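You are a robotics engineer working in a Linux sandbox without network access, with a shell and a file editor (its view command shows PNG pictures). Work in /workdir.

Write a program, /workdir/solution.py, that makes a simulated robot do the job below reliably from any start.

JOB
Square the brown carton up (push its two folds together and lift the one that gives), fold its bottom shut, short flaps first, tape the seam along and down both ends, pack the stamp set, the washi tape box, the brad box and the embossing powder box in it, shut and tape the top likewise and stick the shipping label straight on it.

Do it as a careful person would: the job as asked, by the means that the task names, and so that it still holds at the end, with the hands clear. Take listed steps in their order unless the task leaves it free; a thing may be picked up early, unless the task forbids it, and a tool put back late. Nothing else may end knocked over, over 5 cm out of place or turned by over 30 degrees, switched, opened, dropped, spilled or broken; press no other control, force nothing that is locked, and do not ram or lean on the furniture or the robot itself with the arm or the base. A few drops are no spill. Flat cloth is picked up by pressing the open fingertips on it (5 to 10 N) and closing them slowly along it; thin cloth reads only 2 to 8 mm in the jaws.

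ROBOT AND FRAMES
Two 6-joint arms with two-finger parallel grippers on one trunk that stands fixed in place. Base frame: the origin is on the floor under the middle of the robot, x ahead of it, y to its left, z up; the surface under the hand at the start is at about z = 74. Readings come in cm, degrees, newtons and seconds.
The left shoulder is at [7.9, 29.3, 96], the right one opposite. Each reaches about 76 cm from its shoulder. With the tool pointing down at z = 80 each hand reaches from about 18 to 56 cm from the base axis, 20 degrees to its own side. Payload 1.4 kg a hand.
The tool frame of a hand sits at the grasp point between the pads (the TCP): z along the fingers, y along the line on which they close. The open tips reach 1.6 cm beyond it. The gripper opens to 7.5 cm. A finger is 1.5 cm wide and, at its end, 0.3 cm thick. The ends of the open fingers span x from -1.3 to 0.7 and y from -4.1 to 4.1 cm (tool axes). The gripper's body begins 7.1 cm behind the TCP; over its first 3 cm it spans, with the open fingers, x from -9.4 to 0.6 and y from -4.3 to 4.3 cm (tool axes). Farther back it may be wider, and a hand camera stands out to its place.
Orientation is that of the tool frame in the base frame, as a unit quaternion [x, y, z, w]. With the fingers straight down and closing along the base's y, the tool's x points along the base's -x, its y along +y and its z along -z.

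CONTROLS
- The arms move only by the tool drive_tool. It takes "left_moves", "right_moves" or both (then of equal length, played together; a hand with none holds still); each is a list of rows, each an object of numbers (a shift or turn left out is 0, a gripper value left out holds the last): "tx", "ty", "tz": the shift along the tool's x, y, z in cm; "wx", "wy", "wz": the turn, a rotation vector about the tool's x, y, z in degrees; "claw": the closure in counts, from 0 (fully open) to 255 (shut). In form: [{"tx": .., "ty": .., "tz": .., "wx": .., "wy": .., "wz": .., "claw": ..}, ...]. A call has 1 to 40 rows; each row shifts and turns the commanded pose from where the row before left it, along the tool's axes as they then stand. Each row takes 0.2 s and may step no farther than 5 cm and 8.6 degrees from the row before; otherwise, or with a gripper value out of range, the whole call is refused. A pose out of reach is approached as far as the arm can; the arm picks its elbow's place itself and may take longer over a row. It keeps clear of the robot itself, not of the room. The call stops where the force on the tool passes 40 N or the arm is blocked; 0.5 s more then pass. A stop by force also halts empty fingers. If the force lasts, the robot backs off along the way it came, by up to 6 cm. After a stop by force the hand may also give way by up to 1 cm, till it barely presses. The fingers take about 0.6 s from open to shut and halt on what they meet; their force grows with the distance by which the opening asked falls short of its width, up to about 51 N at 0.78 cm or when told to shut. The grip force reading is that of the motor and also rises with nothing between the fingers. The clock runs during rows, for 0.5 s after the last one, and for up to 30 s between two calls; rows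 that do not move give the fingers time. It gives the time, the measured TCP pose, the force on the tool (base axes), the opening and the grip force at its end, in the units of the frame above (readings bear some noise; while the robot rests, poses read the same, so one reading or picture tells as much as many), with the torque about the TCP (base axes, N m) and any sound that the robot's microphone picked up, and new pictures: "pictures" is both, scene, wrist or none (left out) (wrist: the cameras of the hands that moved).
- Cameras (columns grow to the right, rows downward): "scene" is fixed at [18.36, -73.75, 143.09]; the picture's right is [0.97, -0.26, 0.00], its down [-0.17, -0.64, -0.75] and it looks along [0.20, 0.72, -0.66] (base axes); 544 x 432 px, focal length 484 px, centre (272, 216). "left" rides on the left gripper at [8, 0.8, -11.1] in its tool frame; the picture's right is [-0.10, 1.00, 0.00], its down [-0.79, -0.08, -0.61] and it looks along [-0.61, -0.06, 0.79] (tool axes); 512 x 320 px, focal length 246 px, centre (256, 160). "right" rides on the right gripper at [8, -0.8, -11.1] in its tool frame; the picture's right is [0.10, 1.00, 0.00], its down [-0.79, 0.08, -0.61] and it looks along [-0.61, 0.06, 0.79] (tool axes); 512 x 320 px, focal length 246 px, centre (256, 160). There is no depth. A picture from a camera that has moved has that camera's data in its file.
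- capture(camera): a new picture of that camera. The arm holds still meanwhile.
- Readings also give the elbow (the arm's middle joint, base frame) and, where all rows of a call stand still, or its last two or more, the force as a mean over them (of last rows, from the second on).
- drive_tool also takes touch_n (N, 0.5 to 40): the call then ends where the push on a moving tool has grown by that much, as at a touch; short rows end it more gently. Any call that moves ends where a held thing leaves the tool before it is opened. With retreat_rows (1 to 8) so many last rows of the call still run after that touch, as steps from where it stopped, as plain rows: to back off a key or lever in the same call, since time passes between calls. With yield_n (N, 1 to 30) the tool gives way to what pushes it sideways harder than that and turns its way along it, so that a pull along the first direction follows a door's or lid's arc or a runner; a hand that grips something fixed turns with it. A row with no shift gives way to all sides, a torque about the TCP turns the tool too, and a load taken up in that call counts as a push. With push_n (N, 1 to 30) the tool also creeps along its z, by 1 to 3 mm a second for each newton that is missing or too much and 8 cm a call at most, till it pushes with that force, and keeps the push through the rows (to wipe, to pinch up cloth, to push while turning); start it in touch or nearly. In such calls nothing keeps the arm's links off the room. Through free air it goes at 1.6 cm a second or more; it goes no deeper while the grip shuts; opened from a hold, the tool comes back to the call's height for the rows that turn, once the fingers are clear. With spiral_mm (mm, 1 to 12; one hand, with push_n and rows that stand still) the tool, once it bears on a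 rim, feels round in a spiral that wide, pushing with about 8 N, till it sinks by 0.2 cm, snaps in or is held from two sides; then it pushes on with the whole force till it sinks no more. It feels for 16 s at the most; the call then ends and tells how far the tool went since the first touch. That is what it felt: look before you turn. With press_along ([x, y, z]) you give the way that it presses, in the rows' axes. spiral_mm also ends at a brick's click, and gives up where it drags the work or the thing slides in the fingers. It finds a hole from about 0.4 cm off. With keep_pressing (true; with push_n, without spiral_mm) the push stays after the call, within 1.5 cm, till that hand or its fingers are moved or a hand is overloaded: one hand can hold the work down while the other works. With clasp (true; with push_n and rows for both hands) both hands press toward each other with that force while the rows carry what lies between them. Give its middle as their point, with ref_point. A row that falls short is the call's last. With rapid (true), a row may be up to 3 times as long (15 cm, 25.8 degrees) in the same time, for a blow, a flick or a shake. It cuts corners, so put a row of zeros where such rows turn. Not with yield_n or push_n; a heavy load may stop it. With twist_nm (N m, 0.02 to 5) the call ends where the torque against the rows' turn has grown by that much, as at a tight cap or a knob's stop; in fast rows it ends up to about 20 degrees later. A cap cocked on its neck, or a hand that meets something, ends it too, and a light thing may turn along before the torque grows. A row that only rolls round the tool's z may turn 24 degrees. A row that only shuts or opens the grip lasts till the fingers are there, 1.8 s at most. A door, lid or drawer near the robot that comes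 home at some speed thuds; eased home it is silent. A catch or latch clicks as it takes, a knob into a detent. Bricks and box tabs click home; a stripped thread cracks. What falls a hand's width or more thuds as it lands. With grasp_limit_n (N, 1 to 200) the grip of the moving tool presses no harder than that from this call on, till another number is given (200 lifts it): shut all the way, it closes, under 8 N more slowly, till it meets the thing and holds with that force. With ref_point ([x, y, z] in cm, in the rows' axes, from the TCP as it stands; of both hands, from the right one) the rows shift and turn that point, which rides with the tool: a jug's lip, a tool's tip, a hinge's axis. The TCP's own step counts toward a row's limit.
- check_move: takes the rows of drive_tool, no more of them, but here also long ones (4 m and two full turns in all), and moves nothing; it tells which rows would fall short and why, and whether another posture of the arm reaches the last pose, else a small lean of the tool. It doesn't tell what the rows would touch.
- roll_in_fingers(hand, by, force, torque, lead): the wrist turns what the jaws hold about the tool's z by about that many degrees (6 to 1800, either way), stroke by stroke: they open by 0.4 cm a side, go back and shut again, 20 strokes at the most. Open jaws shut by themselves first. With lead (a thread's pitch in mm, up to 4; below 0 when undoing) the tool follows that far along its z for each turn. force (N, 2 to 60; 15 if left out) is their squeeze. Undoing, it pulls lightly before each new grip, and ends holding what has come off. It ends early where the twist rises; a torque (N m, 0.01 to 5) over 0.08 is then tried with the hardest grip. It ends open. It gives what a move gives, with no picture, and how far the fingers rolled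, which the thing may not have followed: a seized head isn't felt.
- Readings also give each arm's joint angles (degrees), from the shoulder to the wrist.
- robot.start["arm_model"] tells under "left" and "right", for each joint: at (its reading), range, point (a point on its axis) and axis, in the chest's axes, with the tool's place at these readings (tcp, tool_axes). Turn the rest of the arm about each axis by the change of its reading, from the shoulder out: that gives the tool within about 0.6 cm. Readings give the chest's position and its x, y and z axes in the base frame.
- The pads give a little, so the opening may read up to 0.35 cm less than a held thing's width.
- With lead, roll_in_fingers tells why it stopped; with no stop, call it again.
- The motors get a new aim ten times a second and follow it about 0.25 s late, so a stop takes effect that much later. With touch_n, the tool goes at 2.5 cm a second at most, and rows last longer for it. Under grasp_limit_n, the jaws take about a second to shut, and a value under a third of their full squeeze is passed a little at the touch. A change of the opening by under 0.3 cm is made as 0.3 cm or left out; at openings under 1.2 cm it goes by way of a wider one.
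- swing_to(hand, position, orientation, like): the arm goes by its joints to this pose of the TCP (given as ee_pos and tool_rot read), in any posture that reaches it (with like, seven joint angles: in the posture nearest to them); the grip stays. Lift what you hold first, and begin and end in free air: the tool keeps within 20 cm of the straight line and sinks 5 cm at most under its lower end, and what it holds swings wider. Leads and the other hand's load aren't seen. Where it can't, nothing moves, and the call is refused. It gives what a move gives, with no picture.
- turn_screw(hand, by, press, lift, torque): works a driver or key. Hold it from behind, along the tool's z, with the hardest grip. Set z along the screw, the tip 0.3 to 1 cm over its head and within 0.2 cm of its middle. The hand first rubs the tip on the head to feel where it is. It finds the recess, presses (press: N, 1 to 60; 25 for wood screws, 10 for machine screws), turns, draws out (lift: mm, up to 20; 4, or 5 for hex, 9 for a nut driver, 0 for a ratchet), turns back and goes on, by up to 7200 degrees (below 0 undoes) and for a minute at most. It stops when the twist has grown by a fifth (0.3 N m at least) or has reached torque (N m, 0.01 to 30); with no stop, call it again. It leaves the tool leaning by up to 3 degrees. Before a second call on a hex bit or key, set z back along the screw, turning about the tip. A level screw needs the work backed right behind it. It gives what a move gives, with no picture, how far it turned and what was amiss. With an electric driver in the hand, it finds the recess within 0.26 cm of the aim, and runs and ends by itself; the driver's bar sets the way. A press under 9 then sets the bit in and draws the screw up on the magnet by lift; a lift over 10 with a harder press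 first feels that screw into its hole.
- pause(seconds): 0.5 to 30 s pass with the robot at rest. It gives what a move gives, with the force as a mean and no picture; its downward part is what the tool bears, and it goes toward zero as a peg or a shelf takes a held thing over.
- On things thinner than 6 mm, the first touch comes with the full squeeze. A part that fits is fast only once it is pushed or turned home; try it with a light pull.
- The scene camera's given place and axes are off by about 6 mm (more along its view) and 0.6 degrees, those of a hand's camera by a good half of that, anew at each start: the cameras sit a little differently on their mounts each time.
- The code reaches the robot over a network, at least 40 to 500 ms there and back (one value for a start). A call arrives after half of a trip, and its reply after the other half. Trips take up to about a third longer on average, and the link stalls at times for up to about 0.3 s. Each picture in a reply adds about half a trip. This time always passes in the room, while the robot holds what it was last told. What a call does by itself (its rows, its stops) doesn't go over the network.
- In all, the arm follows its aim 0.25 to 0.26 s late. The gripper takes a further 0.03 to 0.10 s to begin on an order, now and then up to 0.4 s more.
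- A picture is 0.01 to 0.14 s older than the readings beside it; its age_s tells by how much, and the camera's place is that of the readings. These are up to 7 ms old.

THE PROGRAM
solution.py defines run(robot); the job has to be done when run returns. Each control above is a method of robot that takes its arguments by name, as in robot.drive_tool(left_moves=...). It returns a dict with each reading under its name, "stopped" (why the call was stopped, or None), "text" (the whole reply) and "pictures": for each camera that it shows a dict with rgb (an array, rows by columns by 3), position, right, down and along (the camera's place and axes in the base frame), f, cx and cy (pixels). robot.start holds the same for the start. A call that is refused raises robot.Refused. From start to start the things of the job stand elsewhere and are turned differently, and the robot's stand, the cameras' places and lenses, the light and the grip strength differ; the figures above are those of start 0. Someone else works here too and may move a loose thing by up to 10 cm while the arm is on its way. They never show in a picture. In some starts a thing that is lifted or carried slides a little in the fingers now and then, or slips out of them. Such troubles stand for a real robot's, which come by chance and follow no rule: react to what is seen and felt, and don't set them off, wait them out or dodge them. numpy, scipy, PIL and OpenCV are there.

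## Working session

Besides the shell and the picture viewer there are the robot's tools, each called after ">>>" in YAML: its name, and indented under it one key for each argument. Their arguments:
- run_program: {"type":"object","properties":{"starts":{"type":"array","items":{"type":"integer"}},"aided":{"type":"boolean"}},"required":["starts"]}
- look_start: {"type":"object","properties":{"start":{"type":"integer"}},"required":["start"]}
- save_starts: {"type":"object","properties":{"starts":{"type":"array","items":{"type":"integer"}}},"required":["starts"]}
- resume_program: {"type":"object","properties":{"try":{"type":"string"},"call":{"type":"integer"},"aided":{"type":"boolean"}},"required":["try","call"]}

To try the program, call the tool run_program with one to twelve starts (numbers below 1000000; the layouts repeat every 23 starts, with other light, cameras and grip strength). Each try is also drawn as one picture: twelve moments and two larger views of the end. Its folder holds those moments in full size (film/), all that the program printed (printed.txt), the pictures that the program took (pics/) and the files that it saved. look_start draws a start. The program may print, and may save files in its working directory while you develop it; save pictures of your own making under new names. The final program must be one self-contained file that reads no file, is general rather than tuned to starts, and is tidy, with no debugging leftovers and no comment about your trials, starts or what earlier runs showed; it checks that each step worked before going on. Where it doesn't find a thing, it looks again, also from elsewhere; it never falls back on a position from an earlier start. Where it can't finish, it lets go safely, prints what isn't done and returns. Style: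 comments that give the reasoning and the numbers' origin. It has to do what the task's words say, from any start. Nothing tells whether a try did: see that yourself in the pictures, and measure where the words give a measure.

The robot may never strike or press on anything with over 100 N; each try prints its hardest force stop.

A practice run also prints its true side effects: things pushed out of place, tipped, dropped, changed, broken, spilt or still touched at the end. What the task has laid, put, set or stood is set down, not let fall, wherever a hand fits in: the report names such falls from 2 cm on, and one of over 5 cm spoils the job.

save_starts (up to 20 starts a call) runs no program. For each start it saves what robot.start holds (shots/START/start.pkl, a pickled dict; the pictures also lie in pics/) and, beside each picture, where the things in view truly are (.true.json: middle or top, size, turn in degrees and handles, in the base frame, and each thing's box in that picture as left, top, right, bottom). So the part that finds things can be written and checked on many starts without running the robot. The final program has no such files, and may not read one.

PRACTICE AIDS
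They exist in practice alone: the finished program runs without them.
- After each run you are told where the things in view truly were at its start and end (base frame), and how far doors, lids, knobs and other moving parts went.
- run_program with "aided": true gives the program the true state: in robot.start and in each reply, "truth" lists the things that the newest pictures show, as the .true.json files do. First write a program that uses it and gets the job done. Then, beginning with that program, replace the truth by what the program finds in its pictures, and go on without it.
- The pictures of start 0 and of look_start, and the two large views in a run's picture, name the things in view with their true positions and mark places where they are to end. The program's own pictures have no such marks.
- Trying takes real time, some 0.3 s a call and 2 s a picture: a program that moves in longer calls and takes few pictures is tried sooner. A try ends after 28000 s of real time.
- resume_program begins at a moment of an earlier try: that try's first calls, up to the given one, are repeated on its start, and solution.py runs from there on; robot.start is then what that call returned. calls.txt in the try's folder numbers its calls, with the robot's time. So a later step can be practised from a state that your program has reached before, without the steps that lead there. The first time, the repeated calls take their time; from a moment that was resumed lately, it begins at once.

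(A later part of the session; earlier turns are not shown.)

```bash
cd /workdir && cp -r src bak/src_121 && cat src/g_tape.py
```

```text
# ---------------------------------------------------------------------- taping

# The gun's handle is taken with the camera over the roll: only so can the wrist turn it nose down.
GRIP, HOLD, HANDLE_WIDTH = V(-5.8, -1.7, -0.4), Ry(-20) @ np.diag([1.0, -1.0, -1.0]), 2.1
GUN_WEIGHT, GUN_MIDDLE = 4.5, V(2.5, 0, 0)
GUN_BALLS = np.array([(*p, 2.8) for p in ring(ROLL, 2.3)[::3]] + [(x, -1.8, 0, 1.7) for x in range(-14, -2, 3)]
                     + [(*p, z, 1.3) for p in (ROLLER[:2], (12.5, -2.8), (10.5, -3.5)) for z in (-1.6, 0, 1.6)])
NOSE_DOWN = frame(-X, -Z)  # the gun's axes in the carton's
# The roller's way: y, z over the rim, the gun's lean, and the push along y and downward. The roller's radius
# is 1.2. On the far wall the gun has to lean by over 50 degrees, or its blade meets the rim and cuts.
WALL, TOP, TAIL, NEAR_LEAN, FAR_LEAN = END + 1.2, CARD + 1.5, 5.6, 20, -55
OWN_TAIL = 3.2  # lower down the roller may be on the other strip's tail, and a snap there means no gap
FIRST_HALF = [(-7, 15), (-3.5, 5)]
SECOND_HALF = [(0, -5), (3, -15), (6, -33), (9.5, FAR_LEAN)]
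CUT = [(WALL + 1.5, -5.3, -45), (WALL + 4, -4, -33), (WALL + 3, 5, -22)]
STICK, PRESS = 6, 15  # N: tape takes from about 4 on; the left hand keeps the carton from sliding away under that
BAND = np.linspace(V(10.3, -2, 0.1), V(13.1, -5.9, 0.1), 8)  # the middle of the tape between the roll and the roller
TAPE_WIDTH = 4.8


class TapeWork(CartonWork):
    def __init__(self, robot):
        super().__init__(robot)
        self.gun_home = self.gun_rest = None
        self.hold = HOLD  # the tool's axes in the gun's frame
        self.steer = 0.0  # how far beside the seam the roller is sent, so that it runs on it
        self.strips, self.strip_laid = 0, False

    def gun_point(self, point, p, G, push=O):
        """The aim that brings this point of the held gun to p, with the gun's axes G."""
        return Aim(p, G @ self.hold, (point - GRIP) @ self.hold, push)

    def held_gun(self):
        """Its load and its shape in the tool's axes."""
        return (GUN_WEIGHT, (GUN_MIDDLE - GRIP) @ self.hold), np.c_[(GUN_BALLS[:, :3] - GRIP) @ self.hold, GUN_BALLS[:, 3]]

    def bear_gun(self):
        self.right.load, self.right.cargo = self.held_gun()

    # ------------------------------------------------------- the gun on the table

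    def slide_aim(self, place, way):
        back, pitch = way
        p, G = self.gun.on_table(place)
        return Aim(p + G @ V(-back, *GRIP[1:]), G @ Ry(-pitch) @ DOWN, O)

    def plan_slide(self, start, goal):
        def rate(way):
            aims = [self.slide_aim(place, way) for place in (start, goal)]
            return self.rate(self.right, aims + [backed(aim, 10) for aim in aims], self.obstacles(self.gun)[1:], (), 5)

        return best(itertools.product((7.5, 10, 12.5), (0, 15, -10, 30)), rate, 3)

    def slide_gun(self, goal):
        arm, start = self.right, self.gun.place()
        way, rating = self.plan_slide(start, goal)
        if rating < -0.5:
            raise Trouble("the tape gun is out of reach")
        self.seize(arm, self.gun, lambda place: self.slide_aim(place, way), 5.5, HANDLE_WIDTH)
        self.move({arm: [self.slide_aim(start + share * (goal - start), way) for share in (0.33, 0.67, 1)]}, 1, 3)
        self.settle(arm, within=0.6)
        self.gun.p, self.gun.R = self.gun.on_table(goal)
        self.let_go(arm, 5)
        self.watch(self.gun, arm)

    def lift_aims(self, place, tip):
        """The gun would sag in the jaws if lifted flat, so it is first tipped up on the rim of its roll.

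        The rim is drawn back meanwhile, or the roll would swing over by its own width and push the carton.
        """
        p, G = self.gun.on_table(place)
        rim = ROLL + V(0, 4.9, -2.8)
        aims = [self.gun_point(rim, p + G @ (rim - 6.5 * sin(angle) * Y), G @ Rx(-angle)) for angle in (0, tip)]
        return aims + [aims[1].moved(9 * Z)]

    def plan_lift(self, place):
        def rate(tip):
            aims = self.lift_aims(place, tip)
            boxes = self.obstacles(self.gun)[1:]
            with as_if_holding(self.right, self.held_gun()[0], NOTHING):
                rating = self.rate(self.right, aims[1:], boxes, (), 5)
            return min(rating, self.rate(self.right, [aims[0], backed(aims[0], 10)], boxes, (), 5)) * min(1, tip / 60)**2

        return best((60, 52, 45), rate, 2.6)  # tipped by more than 64 degrees, it would not fall back flat if it slipped

    def stage_gun(self):
        """Slide it aside, out of the carton's way, and turn it till the wrist can take it."""
        self.watch(self.gun, self.right)
        start = self.gun.place()
        if self.gun_home is None:
            self.gun_home = start
        roll = self.gun.on_table(self.gun_home)[0] + Rz(self.gun_home[2]) @ ROLL
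        boxes, trial = self.obstacles(self.gun)[1:] + STAND, make_things()["tape gun"]

        def rate(place):
            trial.p, trial.R = trial.on_table(place)
            balls = np.c_[trial.p + GUN_BALLS[:, :3] @ trial.R.T, GUN_BALLS[:, 3]]
            rating = min(self.plan_lift(place)[1], 1 + clearance(balls, boxes))
            return min(rating, self.plan_slide(start, place)[1], self.plan_slide(self.gun_home, place)[1]) \
                if rating > 0 else rating

        # The table is only known to reach as far as the handle lay, 6 cm beyond the roll's middle.
        options = sorted(itertools.product(range(0, -17, -4), (-6, -3, 0, 3), range(10, 71, 5)),
                         key=lambda o: -o[0] / 2 + 2 * o[1] + o[2] / 5)
        places = [V(*(roll + V(dx, dy, 0) - Rz(self.gun_home[2] + a) @ ROLL)[:2], self.gun_home[2] + a)
                  for dx, dy, a in options if roll[0] + dx > self.near_edge + 3]
        goal, rating = best(places, rate, 2.6)
        self.note("stage", start, goal, rating)
        if rating < 0:
            raise Trouble("no place from which to take the tape gun")
        self.slide_gun(goal)

    def restore_gun(self):
        for _ in range(3):
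            self.watch(self.gun, self.right)
            off = self.gun.place() - self.gun_home
            if norm(off[:2]) < 2 and abs(wrap(off[2])) < 10:
                return
            self.slide_gun(self.gun.place() - V(*off[:2], wrap(off[2])))
        raise Trouble("the tape gun is not back in its place")

    def take_gun(self):
        arm = self.right
        self.watch(self.gun, arm)
        if self.plan_lift(self.gun.place())[1] < 0.5:
            self.stage_gun()
        tip = self.plan_lift(self.gun.place())[0]
        self.seize(arm, self.gun, lambda place: self.lift_aims(place, tip)[0], 5.5, HANDLE_WIDTH)
        _, tipped, up = self.lift_aims(self.gun.place(), tip)
        self.move({arm: tipped}, swing=4)
        self.bear_gun()
        self.gun_rest, self.gun.p, self.put_back = self.gun.place(), None, self.lay_gun_down
        self.move({arm: up}, step=0.9)

    def lay_gun_down(self):
        arm = self.right
        flat, tipped, up = self.lift_aims(self.gun_rest, self.plan_lift(self.gun_rest)[0])
        if arm.width > HANDLE_WIDTH / 2:
            self.go({arm: up}, pace=0.7)
            self.move({arm: tipped}, step=1)
            arm.load = None
            self.move({arm: flat}, swing=4)
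        self.gun.p, self.gun.R = self.gun.on_table(self.gun_rest)
        self.hold = HOLD
        self.let_go(arm, 5.5)

    # -------------------------------------------------------- the gun in the hand

    def measure_gun(self, views):
        """The gun turns in the jaws at times, and the roller has to keep within 1.4 cm of the seam.

        The band of tape is found in the same pictures as the carton, so the camera's own error cancels.
        """
        p, R = self.right.pose()
        across, angles = np.arange(-3.9, 4, 0.2), np.arange(-25, 25, 0.25)
        inside = np.abs(across) < TAPE_WIDTH / 2
        points = p + np.array([(BAND[:, None] + across[:, None] * Z - GRIP) @ (R @ HOLD.T @ Ry(a)).T for a in angles])
        scores = sum(view.shows("tape", points).mean(1) @ np.where(inside, 1, -1.5) for view in views) / inside.sum()
        if scores.max() < 0.4:
            raise Trouble("cannot see how the tape gun sits in the hand")
        angle = angles[scores > 0.85 * scores.max()].mean()
        self.hold = Ry(-angle) @ HOLD
        self.bear_gun()
        self.note("gun", angle, scores.max(), len(views))
        if abs(angle) > 12:
            raise Trouble("the tape gun has turned in the jaws")

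    def gun_aim(self, carton, y, z, lean, along=0.0, down=0.0):
        G = carton.R
        return self.gun_point(ROLLER, carton.p + G @ V(0, y, HEIGHT / 2 + z), G @ Rx(lean) @ NOSE_DOWN, G @ V(0, along, -down))

    @staticmethod
    def press_aim(carton, way, up=0.0, force=0.0, along=0.0):
        """The left fingertips on the top, at x and y, the hand swung, laid over and rolled so far."""
        x, y, swing, lean, roll = way
        return Aim(carton.p + carton.R @ V(x, y, HEIGHT / 2 + CARD + up),
                   carton.R @ Rz(-swing) @ Rx(-lean) @ Rz(-roll) @ DOWN,
                   V(0.6, 0, 1.6) if roll > 45 else V(-0.3, 0.3, 1.6), carton.R @ V(0, along, -force))

    def plan_taping(self, carton):
        """The left hand first holds both flaps ahead of the gun, then the far one beside the gun's way."""
        shut = carton.folded(0, 90, 90)
        boxes, left, right = self.obstacles(self.carton, self.gun), self.left, self.right
        top = [(y, TOP, lean, 1, STICK) for y, lean in FIRST_HALF[-1:] + SECOND_HALF[1::2]]
        keys = [(-WALL - 2.5, -TAIL, NEAR_LEAN), (-WALL, -TAIL, NEAR_LEAN, STICK), *top, (WALL, -2, FAR_LEAN, -STICK),
                (WALL, -TAIL, FAR_LEAN, -STICK), *CUT[1:]]
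        near, far = ([self.gun_aim(shut, *key) for key in part] for part in (keys[:3], keys[2:]))
        with as_if_holding(right, *self.held_gun()):
            ratings = [self.rate(right, near + far[1:], boxes, (), HANDLE_WIDTH)]
            if ratings[0] < 0:
                return None, ratings[0]

            def rate(way, guns, width, force):
                aims = [self.press_aim(shut, way, *key) for key in ((0,), (0, force), (6.5 if width else 3,))]
                rating = self.rate(left, aims, boxes, shut.boxes(), width)
                widths = {left: width / 2, right: HANDLE_WIDTH}
                return min(rating, *(2 * self.apart({left: aims[1], right: gun}, widths) - 1 for gun in guns)) \
                    if rating > 0 else rating

            ahead = best([(0, 6, 0, lean, 90) for lean in (40, 48, 32, 56)], lambda way: rate(way, near, 7, PRESS), 2.5)
            beside = best([(5.6, y, swing, lean, roll) for y in (6, 8.5) for lean in (77, 68, 55) for roll in (90, 15)
                           for swing in (40, 50, 60, 30, 20)], lambda way: rate(way, far, 0, PRESS), 2)
        return (ahead[0], beside[0]), min(*ratings, ahead[1], beside[1])

    def roll(self, *keys, step=0.5):
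        """Move the roller through these keys; gives the y and z that it has got to."""
        carton, aside = self.carton, (-0.7, 0, 0, 0.7)[self.strips % 4]  # a third and fourth strip try beside the first
        aims = [self.gun_aim(carton, *key) for key in keys]
        self.move({self.right: [aim.moved((self.steer + aside) * carton.R[:, 0], aim.push) for aim in aims]}, step=step, swing=3)
        x, y, z = carton.R.T @ (self.right.point() - carton.p) - HEIGHT / 2 * Z
        self.steer = np.clip(self.steer - 0.6 * (x - aside), -1, 1)
        self.note("roll", keys[-1], V(x, y, z))
        return y, z

    def roll_along(self, keys, y, z):
        """Along the top, from the height that the roller has been found at, so that it presses as much as told."""
        for goal, lean in keys:
            if goal > y:
                y, z = self.roll((goal, min(z, TOP + 0.5), lean, 1, STICK))
                if y < goal - 2 or z < 0.3 and y < 8:
                    raise Trouble("the roller does not run along the top")
        return z

    def roll_up(self):
        """Up the near wall. The arm is soft, so the wall is felt for and the roller pressed down only past the rim."""
        wall = self.roll((-WALL, -TAIL, NEAR_LEAN), (-WALL, -TAIL, NEAR_LEAN, 4))[0]
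        if abs(wall + WALL) > 2.5:
            raise Trouble("the roller missed the carton's end")
        for force in STICK + V(0, 2):
            self.roll((wall, -TAIL, NEAR_LEAN, force), (wall, -OWN_TAIL, NEAR_LEAN, force, -1))
            if "rip" in self.heard:
                break
        else:
            raise Trouble("the tape does not take")
        self.heard = []
        self.roll((wall, -1, NEAR_LEAN, force, -1), (wall, -0.5, NEAR_LEAN, 4, -1))
        y = wall
        for height in np.arange(0.2, 4, 0.6):
            y, z = self.roll((max(wall, y - 1.2), height, NEAR_LEAN, 3, -0.5))
            if y > wall + 2.4 and z > 0.8:  # its axle is a whole radius past the rim
                return self.roll_along(FIRST_HALF, *self.roll((y, TOP, NEAR_LEAN, 0.5, STICK)))
        raise Trouble("the roller does not get over the rim")

    def roll_down(self, top):
        """Over the far rim till the roller drops, and only well below it hard against the wall, or it would jump back up."""
        top = self.roll_along(SECOND_HALF, -END, top)
        for ahead in np.arange(10, 15, 0.7):
            wall, z = self.roll((ahead, top, FAR_LEAN, 0.5, 3), step=0.3)
            if z < top - 0.9:
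                break
        else:
            raise Trouble("the roller does not find the far rim")
        for down in np.arange(2.5, 7, 0.6):
            wall, z = self.roll((wall, top - down, FAR_LEAN, -1.5, 0.5), step=0.3)
            if z < top - 2.6:
                break
        else:
            raise Trouble("the roller does not get down the far end")
        before = len(self.heard)
        self.roll((wall, z, FAR_LEAN, -STICK, 1), (wall, -OWN_TAIL, FAR_LEAN, -STICK, 1), step=0.3)
        whole = "snap" not in self.heard and "rip" in self.heard[before:] and self.heard.count("rip") >= 8
        self.note("heard", self.heard)
        self.roll((wall, -TAIL, FAR_LEAN, -STICK, 1), step=0.3)
        return whole

    def lay_strip(self):
        """Up the near end, along the seam, down the far end. Tape rips as it comes off the roll, and snaps at a gap."""
        left, right = self.arms
        waiting = [self.gun_aim(self.carton, -WALL - gap, z, NEAR_LEAN) for z in (1, -2, -5) for gap in (6, 4.5)]
        self.go({right: best(waiting, lambda aim: self.rate(right, [aim], self.obstacles(), (), HANDLE_WIDTH), 2.5)[0]}, pace=0.7)
        points = np.vstack([self.carton.corners()[::3], np.tile(right.point(), (12, 1))])
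        views = sum((self.peer(left, points, 30, 46, unit(self.carton.R @ V(0, -slant, -1)), 0.2) for slant in (0.2, 0.7)), [])
        self.measure_gun(self.watch_carton(left, views=views))
        carton = self.carton
        ways, rating = self.plan_taping(carton)
        if rating < -0.5:
            raise Trouble("no room for the tape gun")
        ahead, beside = ways

        def press(way, *keys):
            self.move({left: [self.press_aim(carton, way, *key) for key in keys]}, step=0.8)
            self.note("press", carton.R.T @ (left.point() - left.aim.p))

        self.go({left: self.press_aim(carton, ahead, 8)}, {left: 7})
        self.check_carton()
        self.watched, self.doubts = [], [carton.folded(0, 54, 54), carton.folded(0, 90, 90)]
        press(ahead, (6.5,), (3, 3), (0, 9), (0, PRESS))
        if left.point()[2] > left.aim.p[2] + 1.8:
            raise Trouble("the long flaps do not lie down")
        self.grip({left: 3.5})
        carton.flaps[0, ::2], self.heard, self.steer = 90, [], 0
        self.strips += 1
        self.move({right: [self.gun_aim(carton, -WALL - gap, -TAIL, NEAR_LEAN) for gap in (4, 2.5)]})
        self.settle(right)
        top = self.roll_up()
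        press(ahead, (0,), (4,))
        self.go({left: self.press_aim(carton, beside, 3)}, {left: 0})
        press(beside, (0,), (0, PRESS), (0, PRESS, 2.5))  # it also leans against the roller's push on the far wall
        whole = self.roll_down(top)
        self.roll(*CUT)
        self.strip_laid = whole
        press(beside, (0,), (3,))
        self.park(left)
        if not whole:
            raise Trouble("the tape did not stick all the way")

    def bare_spots(self, views, path, normal):
        """How many points of a line on the carton are no redder than the card beside it in any picture that has them.

        Seen at a slant, the tape still raises red against green by 7 %; bare card differs by 2 %.
        """
        carton, most = self.carton, np.full(len(path), np.nan)
        for view in views:
            points = carton.p + (path[:, None] + np.outer((-4.2, -3.6, -1.2, -0.6, 0.6, 1.2, 3.6, 4.2), X)) @ carton.R.T
            pixels = view.project(points)
            if unit(view.eye[0] - points.mean((0, 1))) @ carton.R @ normal > 0.2:
                red = np.log(cv2.GaussianBlur(view.rgb, (0, 0), 0.8)[view.index(pixels)] + 4.0) @ V(1, -1, 0)
                redder = red[:, 2:6].mean(1) - np.maximum(red[:, :2].mean(1), red[:, 6:].mean(1))
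                most = np.fmax(most, np.where(view.sees(pixels).all(1), redder, np.nan))
        self.note("bare", normal, 100 * most)
        return (most < 0.04).sum()

    def check_tape(self):
        """Look at the seam and at both ends."""
        carton = self.carton
        ends = {arm: V(0, arm.sign * END, HEIGHT / 2) - np.outer((1, 2, 3, 4), Z) for arm in self.arms}
        views = sum((self.peer(arm, carton.p + ends[arm] @ carton.R.T, 22, 44, unit(carton.R @ V(0, -arm.sign, -1)), 0.3)
                     for arm in self.arms), [])
        views += self.watch_carton(*self.arms)
        bare = self.bare_spots(views, V(0, 0, HEIGHT / 2 + CARD) + np.outer(np.arange(-9, 10), Y), Z)
        if bare + sum(self.bare_spots(views, ends[arm], arm.sign * Y) for arm in self.arms) > 1:
            self.strip_laid = False
            raise Trouble("there is a gap in the tape")

    def tape(self):
        if not self.strip_laid:
            self.bring(lambda carton: self.plan_taping(carton)[1], (35, 28, 42, 20), V(43, -18))
            self.take_gun()
            self.lay_strip()
            self.lay_gun_down()
        self.check_tape()
        self.strips, self.strip_laid = 0, False
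```

```bash
cd /workdir && cat tools/out.sh; tools/out.sh 121:21 200 | tail -45
```

```text
#!/bin/bash
d=$(ls -d /workdir/runs/* | tail -1); [ -n "$1" ] && d=$(ls -d /workdir/runs/$(printf %03d $((10#${1%%:*})))_start$([[ $1 == *:* ]] && echo ${1##*:} || echo "*") | tail -1)
grep -v "^[ .]*$" $d/log.txt | cut -c1-${2:-190}
#859 press [0.4 0.2 0.4] 
   >>#863 ['heard: rip']
#863 roll (-11.5 -5.6 20 4) [-0.0 -12.4 -5.9] 
   >>#864 ['heard: rip, snap, rip']
#864 roll (-12.4 -3.2 20 6.0 -1) [-0.1 -12.6 -3.3] 
   >>#865 ['heard: rip']
#865 roll (-12.4 -0.5 20 4 -1) [-0.1 -12.5 -0.6] 
#866 roll (-12.4 0.2 20 3 -0.5) [-0.1 -12.2 0.2] 
   >>#867 ['heard: rip']
#867 roll (-12.4 0.8 20 3 -0.5) [-0.1 -11.3 1.3] 
#868 roll (-12.4 1.4 20 3 -0.5) [-0.7 -8.4 2.2] 
   >>#869 ['heard: rip']
#869 roll (-8.4 1.9 20 0.5 6) [-0.0 -7.4 1.8] 
   >>#870 ['heard: rip']
#870 roll (-7 1.8 15 1 6) [0.1 -6.0 1.7] 
   >>#871 ['heard: rip']
#871 roll (-3.5 1.7 5 1 6) [0.0 -2.7 1.7] 
#872 press [-0.2 0.0 -0.9] 
   >>#874 ['stopped in row 16 (left hand): the arm was blocked (hand on something outside); the commanded pose is now the measured one']
Trying again: stopped in row 16 (left hand): the arm was blocked (hand on something outside); the commanded pose is now the measured one
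   >>#880 ['heard: snap']
#890 watch C(41.7,-22.0,33.1 s90) 0.3 [90.0 93.0 90.0 87.0] true(42.7,-21.4,79.0,33.0) s88 b:90/90/90/90 t:93/90/90/90
#895 confirm tape  [-0.2 -0.0 -0.9] 0.91 
#903 seize tape  2.2 [0.1 0.1 -0.0] 
#911 watch C(42.0,-21.2,32.3 s90) 0.3 [90.0 93.0 90.0 87.0] true(42.7,-21.4,79.0,33.0) s88 b:90/90/90/90 t:93/90/90/90
#911 gun 0.38 1.8 3 lateral error 0.24
t):
  File "solution.py", line 2718, in run
    main(b)
    ~~~~^^^
  File "solution.py", line 2772, in main
    steps(b)
    ~~~~~^^^
  File "solution.py", line 2768, in steps
    t=time.time(); c=time.process_time(); b.retry(step,TIMES); b.done+=1; print('   real %.0f s cpu %.0f'%(time.time()-t,time.process_time()-c),end=' '); b.robot.mark(name,b)
                                          ~~~~~~~^^^^^^^^^^^^
  File "solution.py", line 2600, in retry
    return step()
  File "solution.py", line 2159, in tape
    self.lay_strip()
    ~~~~~~~~~~~~~~^^
  File "solution.py", line 2098, in lay_strip
    ahead, beside = ways
    ^^^^^^^^^^^^^
TypeError: cannot unpack non-iterable NoneType object
```

```bash
cd /workdir && cat src/b_arm.py
```

```text
# ---------------------------------------------------------------------- arms

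TIP = V(-0.3, 0, 1.6)  # the middle of the shut fingertips, in tool axes
STIFFNESS = V(80, 80, 80, 10, 10, 10)  # N m per radian: joint deflection against the force read
FLEX = V(0, 0.08, 0.05, 0.75, 1, 1)  # degrees per N m that the readings miss: pictures against readings
FRICTION = V(0.22, 0.55, 0.5, 0.4, 0.5, 0.4)  # degrees by which each joint rests short of its aim
MOST_AHEAD = 10.2  # cm; a tool that stands about 12 cm off its command counts as blocked
# The finger's outline as the hand cameras show it: z, the x of its slanted edge, its thickness.
FINGER = ((1.6, -1.3, 0.3), (0, -1.9, 0.5), (-1.5, -3.0, 0.9), (-3, -4.5, 1.5), (-4.3, -6.7, 2.1),
          (-5.3, -9.4, 2.3), (-6.7, -9.4, 2.3))


# The robot's own stand: its platform, its post and the two arm bases.
STAND = [Box((-4, 0, 80), np.eye(3), (40, 88, 12)), Box((-3, 0, 125), np.eye(3), (14, 14, 80)),
         Box((6, 30, 91), np.eye(3), (13, 12, 12)), Box((6, -30, 91), np.eye(3), (13, 12, 12))]


@functools.lru_cache(maxsize=None)
def hand_shape(width):
    """The hand as balls (x, y, z, radius) in tool axes: fingers, rail, motor, camera."""
    balls = []
    for z, back, thick in FINGER:
        for x in np.linspace(0.6, back, 2 + int(-back / 1.6)):
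            balls += [(x, s * (width / 2 + y), z, 0) for s in (1, -1) for y in (0, thick)]
    balls += [(x, y, -8, 0.9) for x in (-8.5, -6.5, -4.4, -2.3, -0.3) for y in (-3.4, -1.2, 1.2, 3.4)]
    balls += [(-TIP_OFF, 0, z, 3.1) for z in (-10.5, -13, -15.5, -18)]
    balls += [(x, 0, -11.7, 0.9) for x in (0.5, 2.5, 4.5, 6.5)] + [(8.8, 0, -11.9, 2.2)]
    return np.array(balls)


NOTHING = np.zeros((0, 4))
TIP_BALLS = 28  # the first so many of them are the last 3 cm of the fingers


def clearance(balls, boxes):
    if not len(boxes):
        return 99.0
    R, centre, size = (np.array([getattr(box, k) for box in boxes]) for k in ("R", "centre", "size"))
    d = np.abs((balls[:, :3] - centre[:, None]) @ R) - size[:, None] / 2
    outside = np.maximum(d, 0)
    deepest = np.maximum(np.maximum(d[..., 0], d[..., 1]), d[..., 2])
    return (np.sqrt(np.einsum("ijk,ijk->ij", outside, outside)) + np.minimum(deepest, 0) - balls[:, 3]).min()


def separation(a, b):
    return (cdist(a[:, :3], b[:, :3]) - a[:, 3:] - b[:, 3]).min()


class Aim:
    """What a hand is to do: bring its point `at` to p, with axes R, and exert `push` there."""

    def __init__(self, p, R, at=TIP, push=O):
        self.p, self.R, self.at, self.push = np.asarray(p, float), R, at, push

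    def pose(self):
        return self.p - self.R @ self.at, self.R

    def moved(self, shift=O, push=O):
        return Aim(self.p + shift, self.R, self.at, push)

    def toward(self, other, share):
        p = self.p + self.R @ (other.at - self.at)
        R = self.R @ turn(share * rotvec(self.R.T @ other.R))
        return Aim(p + share * (other.p - p), R, other.at, self.push + share * (other.push - self.push))


class Arm:
    """One arm: its calibration, its readings, and the command that it holds."""

    def __init__(self, side, reading):
        self.side, self.sign = side, 1 if side == "left" else -1
        self.error = np.zeros(18)  # joint zeros, base turn and shift, camera turn and shift
        self.load = None  # (weight, centre of mass in tool axes) of what it carries
        self.cargo = NOTHING  # the same thing as balls in tool axes
        self.aim, self.adrift = Aim(O, DOWN), False
        self.read(reading)
        self.rest()

    def read(self, reading):
        self.reading = np.array(reading[self.side + "_joint angles"])[[0, 1, 3, 4, 5, 6]]
        self.width = reading[self.side + "_grip_width"]
        self.q = self.reading + FLEX * sum(self.torques(self.reading, self.aim))

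    def rest(self):
        """After a stop the robot takes the hand's place as its command, and a loaded hand then sinks below that."""
        self.aim = Aim(*self.pose(), at=O)
        self.sent, self.lead = self.command(self.q, self.aim), np.zeros(6)

    def torques(self, q, aim):
        """The joint torques from the arm's own weight, and from the load and the aim's push."""
        points, axes, p, R = chain(self.sign, q + self.error[:6])

        def torque(place, force):
            return np.cross(axes, (place - points) / 100) @ force

        links = torque((points[2] + 2.5 * points[3]) / 3.5, -14 * Z) * (np.arange(6) < 3)
        outside = torque(p + R @ aim.at, -aim.push)
        if self.load:
            outside += torque(p + R @ self.load[1], -self.load[0] * Z)
        return links + torque(p + R @ V(-3.5, 0, -12), -8 * Z), outside

    def command(self, q, aim):
        """The motors bear the arm's own weight, but yield to anything more."""
        own, outside = self.torques(q, aim)
        ahead = -FLEX * (own + outside) - np.degrees(outside / STIFFNESS)
        if aim.push.any():
            ahead *= min(1, MOST_AHEAD / norm(forward(self.sign, q + ahead)[0] - forward(self.sign, q)[0]))
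        return q + ahead

    def to_world(self, p, R=None, error=None):
        error = self.error if error is None else error
        B, s = turn(error[6:9]), shoulder(self.sign)
        p = s + (p - s) @ B.T + error[9:12]
        return p if R is None else (p, B @ R)

    def pose(self, q=None, error=None):
        """Where the tool truly is at these joint readings."""
        error = self.error if error is None else error
        return self.to_world(*forward(self.sign, (self.q if q is None else q) + error[:6]), error)

    def point(self):
        """Where the aim's point has got to."""
        p, R = self.pose()
        return p + R @ self.aim.at

    def joints(self, aim):
        """The joint angles at which the tool is at the aim, and how many cm of reach are left."""
        B, s = turn(self.error[6:9]), shoulder(self.sign)
        p, R = aim.pose()
        q, spare = inverse(self.sign, s + B.T @ (p - s - self.error[9:12]), B.T @ R)
        return q - self.error[:6], spare

    def margin(self, aim):
        """Degrees left to the nearest joint limit; a cm of reach counts as 8 of them."""
        q, spare = self.joints(aim)
        both = np.array([q, self.command(q, aim) if self.load or aim.push.any() else q])
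        return min((both - Q_LOW).min(), (Q_HIGH - both).min(), 8 * (spare - 0.4), 2 * (both[:, 2].min() - 25))

    def push(self):
        """The force that the aim's point exerts, from how far the joints are held off their command."""
        points, axes, p, R = chain(self.sign, self.q + self.error[:6])
        torque = np.radians(self.sent - self.lead - self.reading) * STIFFNESS + self.torques(self.q, self.aim.moved())[1]
        weight = 1 / (FRICTION * STIFFNESS)
        J = np.cross(axes, (p + R @ self.aim.at - points) / 100)
        return np.linalg.lstsq(J * weight[:, None], torque * weight, rcond=None)[0]

    def balls(self, q=None, width=None, true=True, cargo=None):
        """The hand, its cargo and the links as balls, where they truly are or where they are read."""
        q = (self.q if q is None else q) + true * self.error[:6]
        points, axes, p, R = chain(self.sign, q)
        hand = np.vstack([hand_shape(round(self.width if width is None else width, 1)),
                          self.cargo if cargo is None else cargo])
        # The forearm runs above the elbow's axis; the sizes are those that check_move keeps clear.
        share, along = np.linspace(0, 1, 7)[:, None], Rz(-self.sign * q[0]) @ Ry(q[1] + q[2] - 90)
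        elbow = points[2] + FORE_UP * along[:, 2]
        links = np.vstack([elbow + 3 * along[:, 0], points[1] + share[3:] * (points[2] - points[1]),
                           elbow + share * (points[3] - elbow), (points[3] + points[4]) / 2,
                           points[4] + np.outer((5, 7.5), self.sign * axes[4])])
        centres = np.vstack([p + hand[:, :3] @ R.T, links])
        return np.c_[self.to_world(centres) if true else centres, np.r_[hand[:, 3], 8.3, [4.1] * 11, [3.7] * 3]]


class Body:
    """Both arms, moved through drive_tool."""

    ROW = (4.0, 7.2)  # cm and degrees a row in free air, inside drive_tool's limits

    def __init__(self, robot):
        self.robot, self.heard = robot, []
        self.left, self.right = self.arms = [Arm(side, robot.start) for side in SIDES]

    def other(self, arm):
        return self.right if arm is self.left else self.left

    def read(self, reply):
        for arm in self.arms:
            arm.read(reply)
        for line in reply["text"].splitlines():
            if line.startswith("heard:"):
                self.heard += [sound.strip() for sound in line[len("heard:"):].split(",")]

    def pause(self, seconds):
        self.read(self.robot.pause(seconds=seconds))

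    def send(self, commands, claws=None, **options):
        """Play lists of joint commands, leading each joint by its friction."""
        poses = {}
        for arm, qs in commands.items():
            poses[arm] = [forward(arm.sign, arm.sent)]
            for q in np.clip(qs, Q_LOW + 1, Q_HIGH - 1):
                arm.lead = np.clip(arm.lead + q - (arm.sent - arm.lead), -FRICTION, FRICTION)
                arm.sent = q + arm.lead
                poses[arm].append(forward(arm.sign, arm.sent))
        self.play(poses, claws, **options)

    def play(self, poses, claws=None, **options):
        rows = {arm: [] for arm in poses}
        for k in range(1, len(next(iter(poses.values())))):
            steps = {arm: (P[k - 1][1].T @ (P[k][0] - P[k - 1][0]), rotvec(P[k - 1][1].T @ P[k][1]))
                     for arm, P in poses.items()}
            n = max(math.ceil(max(norm(t) / 4.95, norm(w) / 8.55, 0.5)) for t, w in steps.values())
            for arm, (t, w) in steps.items():
                for i in range(n):
                    step = [*turn(-w * i / n) @ t / n, *w / n]
                    rows[arm].append(dict(zip(("tx", "ty", "tz", "wx", "wy", "wz"), map(float, step))))
        for arm, width in (claws or {}).items():
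            rows[arm][0]["claw"] = round(255 * (1 - min(max(width, 0), 7.5) / 7.5))
        for k in range(0, len(next(iter(rows.values()))), 40):
            reply = self.robot.drive_tool(**{a.side + "_moves": r[k:k + 40] for a, r in rows.items()}, **options)
            self.read(reply)
            short = re.search(r"row (\d+):[^)]*short by", reply["text"])
            if reply["stopped"] or short and len(rows[arm]) > 1:  # a lone row only grips or trims
                for arm in rows:
                    arm.rest()
                    arm.adrift = True
                    if not reply["stopped"]:  # only a stop resets the command; else it stays about at that row
                        p, R = poses[arm][0]
                        for row in rows[arm][:k + int(short[1])]:
                            step = V(*row.values())
                            p, R = p + R @ step[:3], R @ turn(step[3:6])
                        arm.sent = inverse(arm.sign, p, R)[0]
                raise Stopped(reply["stopped"] or "a pose is out of reach")

    def realign(self, arm):
        """Rows count from the command, so once that is in doubt it is given anew as a whole pose."""
        p, R = forward(arm.sign, arm.sent)
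        with contextlib.suppress(self.robot.Refused):
            self.read(self.robot.swing_to(hand=arm.side, position=p.tolist(),
                                          orientation=Rotation.from_matrix(R).as_quat().tolist()))
            arm.adrift = False

    def move(self, paths, step=2.0, swing=6.0, claws=None, **options):
        """Straight from aim to aim, at so many cm and degrees a row; paths maps arms to aims."""
        paths = {arm: p if isinstance(p, list) else [p] for arm, p in paths.items()}
        commands = {arm: [] for arm in paths}
        for k in range(len(next(iter(paths.values())))):
            n = 1
            for arm, path in paths.items():
                a, b = arm.aim.toward(path[k], 0), path[k]
                n = max(n, norm(b.p - a.p) / step, norm(rotvec(a.R.T @ b.R)) / swing, norm(b.push - a.push) / 1.5)
            n = math.ceil(n)
            for arm, path in paths.items():
                aims = [arm.aim.toward(path[k], (i + 1) / n) for i in range(n)]
                commands[arm] += [arm.command(arm.joints(a)[0], a) for a in aims]
                arm.aim = path[k]
        self.send(commands, claws, **options)

    def room(self, qs, boxes, widths=None):
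        """The least gap between the arms in qs, at those readings, and the boxes, the stand and each other.

        The robot guards itself by its readings, while real contact goes by the true places: both count.
        """
        shapes = [{arm: arm.balls(qs.get(arm), (widths or {}).get(arm), true) for arm in self.arms}
                  for true in (True, False)]
        return min(*(separation(*both.values()) for both in shapes),
                   *(clearance(shapes[0][arm], boxes) for arm in qs),
                   *(clearance(both[arm], STAND) for both in shapes for arm in qs))

    def way(self, start, goal, boxes, widths):
        """Joint waypoints for the arms in goal, round the boxes: a road map, checked as it is used."""
        arms, rng = list(goal), np.random.default_rng(0)
        levers = np.tile(V(45, 45, 40, 28, 22, 16), len(arms)) * np.pi / 180  # cm a degree, at the most

        def split(q):
            return dict(zip(arms, q.reshape(-1, 6)))

        def room(q):
            return self.room(split(q), boxes, widths)

        def free(a, b):
            n = math.ceil(norm((b - a) * levers) / 2.5) + 1
            return all(room(a + (b - a) * k) > need for k in rng.permutation(np.arange(1, n)) / n)

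        nodes = [np.concatenate([qs[arm] for arm in arms]) for qs in (start, goal)]
        need = min(2.5, room(nodes[0]) - 0.4, room(nodes[1]) - 0.4)
        if free(*nodes):
            return [goal]
        if len(arms) > 1:
            return None
        checked = {}
        for spread in (10, 18, 28, 40):
            for _ in range(60):
                q = nodes[0] + (nodes[1] - nodes[0]) * np.clip(rng.uniform(-0.4, 1.4), 0, 1)
                q = np.clip(q + spread * rng.normal(size=6), Q_LOW + 12, Q_HIGH - 12)
                if q[2] > 35 and abs(q[0]) < 95 and room(q) > 3:
                    nodes.append(q)
            cost = cdist(nodes * levers, nodes * levers) + 8
            for (i, j), ok in checked.items():
                cost[i, j] = cost[j, i] = cost[i, j] * ok
            for _ in range(80):
                before = dijkstra(cost, indices=1, return_predecessors=True)[1]
                route = [0]
                while route[-1] >= 0 and route[-1] != 1:
                    route.append(before[route[-1]])
                if route[-1] < 0:
                    break
                for i, j in zip(route, route[1:]):
                    if (i, j) not in checked:
                        checked[i, j] = free(nodes[i], nodes[j])
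                    if not checked[i, j]:
                        cost[i, j] = cost[j, i] = 0
                        break
                else:
                    return [split(nodes[i]) for i in route[1:]]
        return None

    def travel(self, aims, boxes, claws=None, pace=1.0):
        """Through free air to the aims: both arms at once where the way is straight, else in turn."""
        start = {arm: arm.q for arm in aims}
        goal = {arm: np.clip(arm.joints(aim)[0], Q_LOW + 1, Q_HIGH - 1) for arm, aim in aims.items()}
        widths = {arm: max(arm.width, width) for arm, width in (claws or {}).items()}
        waypoints = self.way(start, goal, boxes, widths)
        if waypoints is None:
            if len(aims) == 1:
                raise NoWay("no free way for the %s arm" % next(iter(aims)).side)
            for arm in sorted(aims, key=lambda a: -self.room({a: goal[a]}, [])):
                self.travel({arm: aims[arm]}, boxes, {a: w for a, w in (claws or {}).items() if a is arm}, pace)
            return
        commands = {arm: [] for arm in aims}
        for a, b in zip([start] + waypoints, waypoints):
            n = 0
            for arm in aims:
                P = [forward(arm.sign, a[arm] + (b[arm] - a[arm]) * k / 12) for k in range(13)]
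                n = max(n, *(max(norm(p - o) / self.ROW[0], norm(rotvec(Q.T @ R)) / self.ROW[1])
                             for (o, Q), (p, R) in zip(P, P[1:])))
            n = math.ceil(12 * n / pace + 0.01)
            for arm in aims:  # one row of rest at each waypoint keeps the arm from cutting the corner
                commands[arm] += [arm.command(a[arm] + (b[arm] - a[arm]) * min(1, (k + 1) / n), aims[arm])
                                  for k in range(n + 1)]
        for arm, aim in aims.items():
            arm.aim = aim
        self.send(commands, claws)
        for arm in aims:
            if arm.adrift or norm(arm.pose()[0] - arm.pose(goal[arm])[0]) > 2.5:
                self.realign(arm)

    def grip(self, claws, **options):
        self.play({arm: [forward(arm.sign, arm.sent)] * 2 for arm in claws}, claws, **options)

    def land(self, aims, steps=6):
        """Sink from 1 cm over the aims, each hand till it is held up; gives how high over its aim that was.

        Along their length the fingers are stiff, so 3 mm decide between pressing hard and not touching.
        """
        ups = dict.fromkeys(aims, 1.0)
        for _ in range(steps):
            sinking = {arm: up - 0.35 for arm, up in ups.items() if arm.point()[2] < arm.aim.p[2] + 0.35}
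            if sinking:
                ups.update(sinking)
                self.move({arm: aims[arm].moved(up * Z) for arm, up in ups.items()})
        return {arm: arm.point()[2] - aim.p[2] for arm, aim in aims.items()}

    def settle(self, *arms, within=0.2):
        """Work off what friction has left between the aims and the readings, in free air."""
        for _ in range(3):
            poses = {}
            for arm in arms:
                if norm(arm.point() - arm.aim.p) > within:
                    q = arm.joints(arm.aim)[0]
                    miss, before = q - arm.q, forward(arm.sign, arm.sent)
                    back = (miss * arm.lead < 0) & (np.abs(miss) > 0.2)
                    arm.lead = np.clip(np.where(back, np.sign(miss) * FRICTION, arm.lead + miss), -2.5, 2.5)
                    arm.sent = arm.command(q, arm.aim) + arm.lead
                    poses[arm] = [before, forward(arm.sign, arm.sent)]
            if not poses:
                return
            self.play(poses)
```

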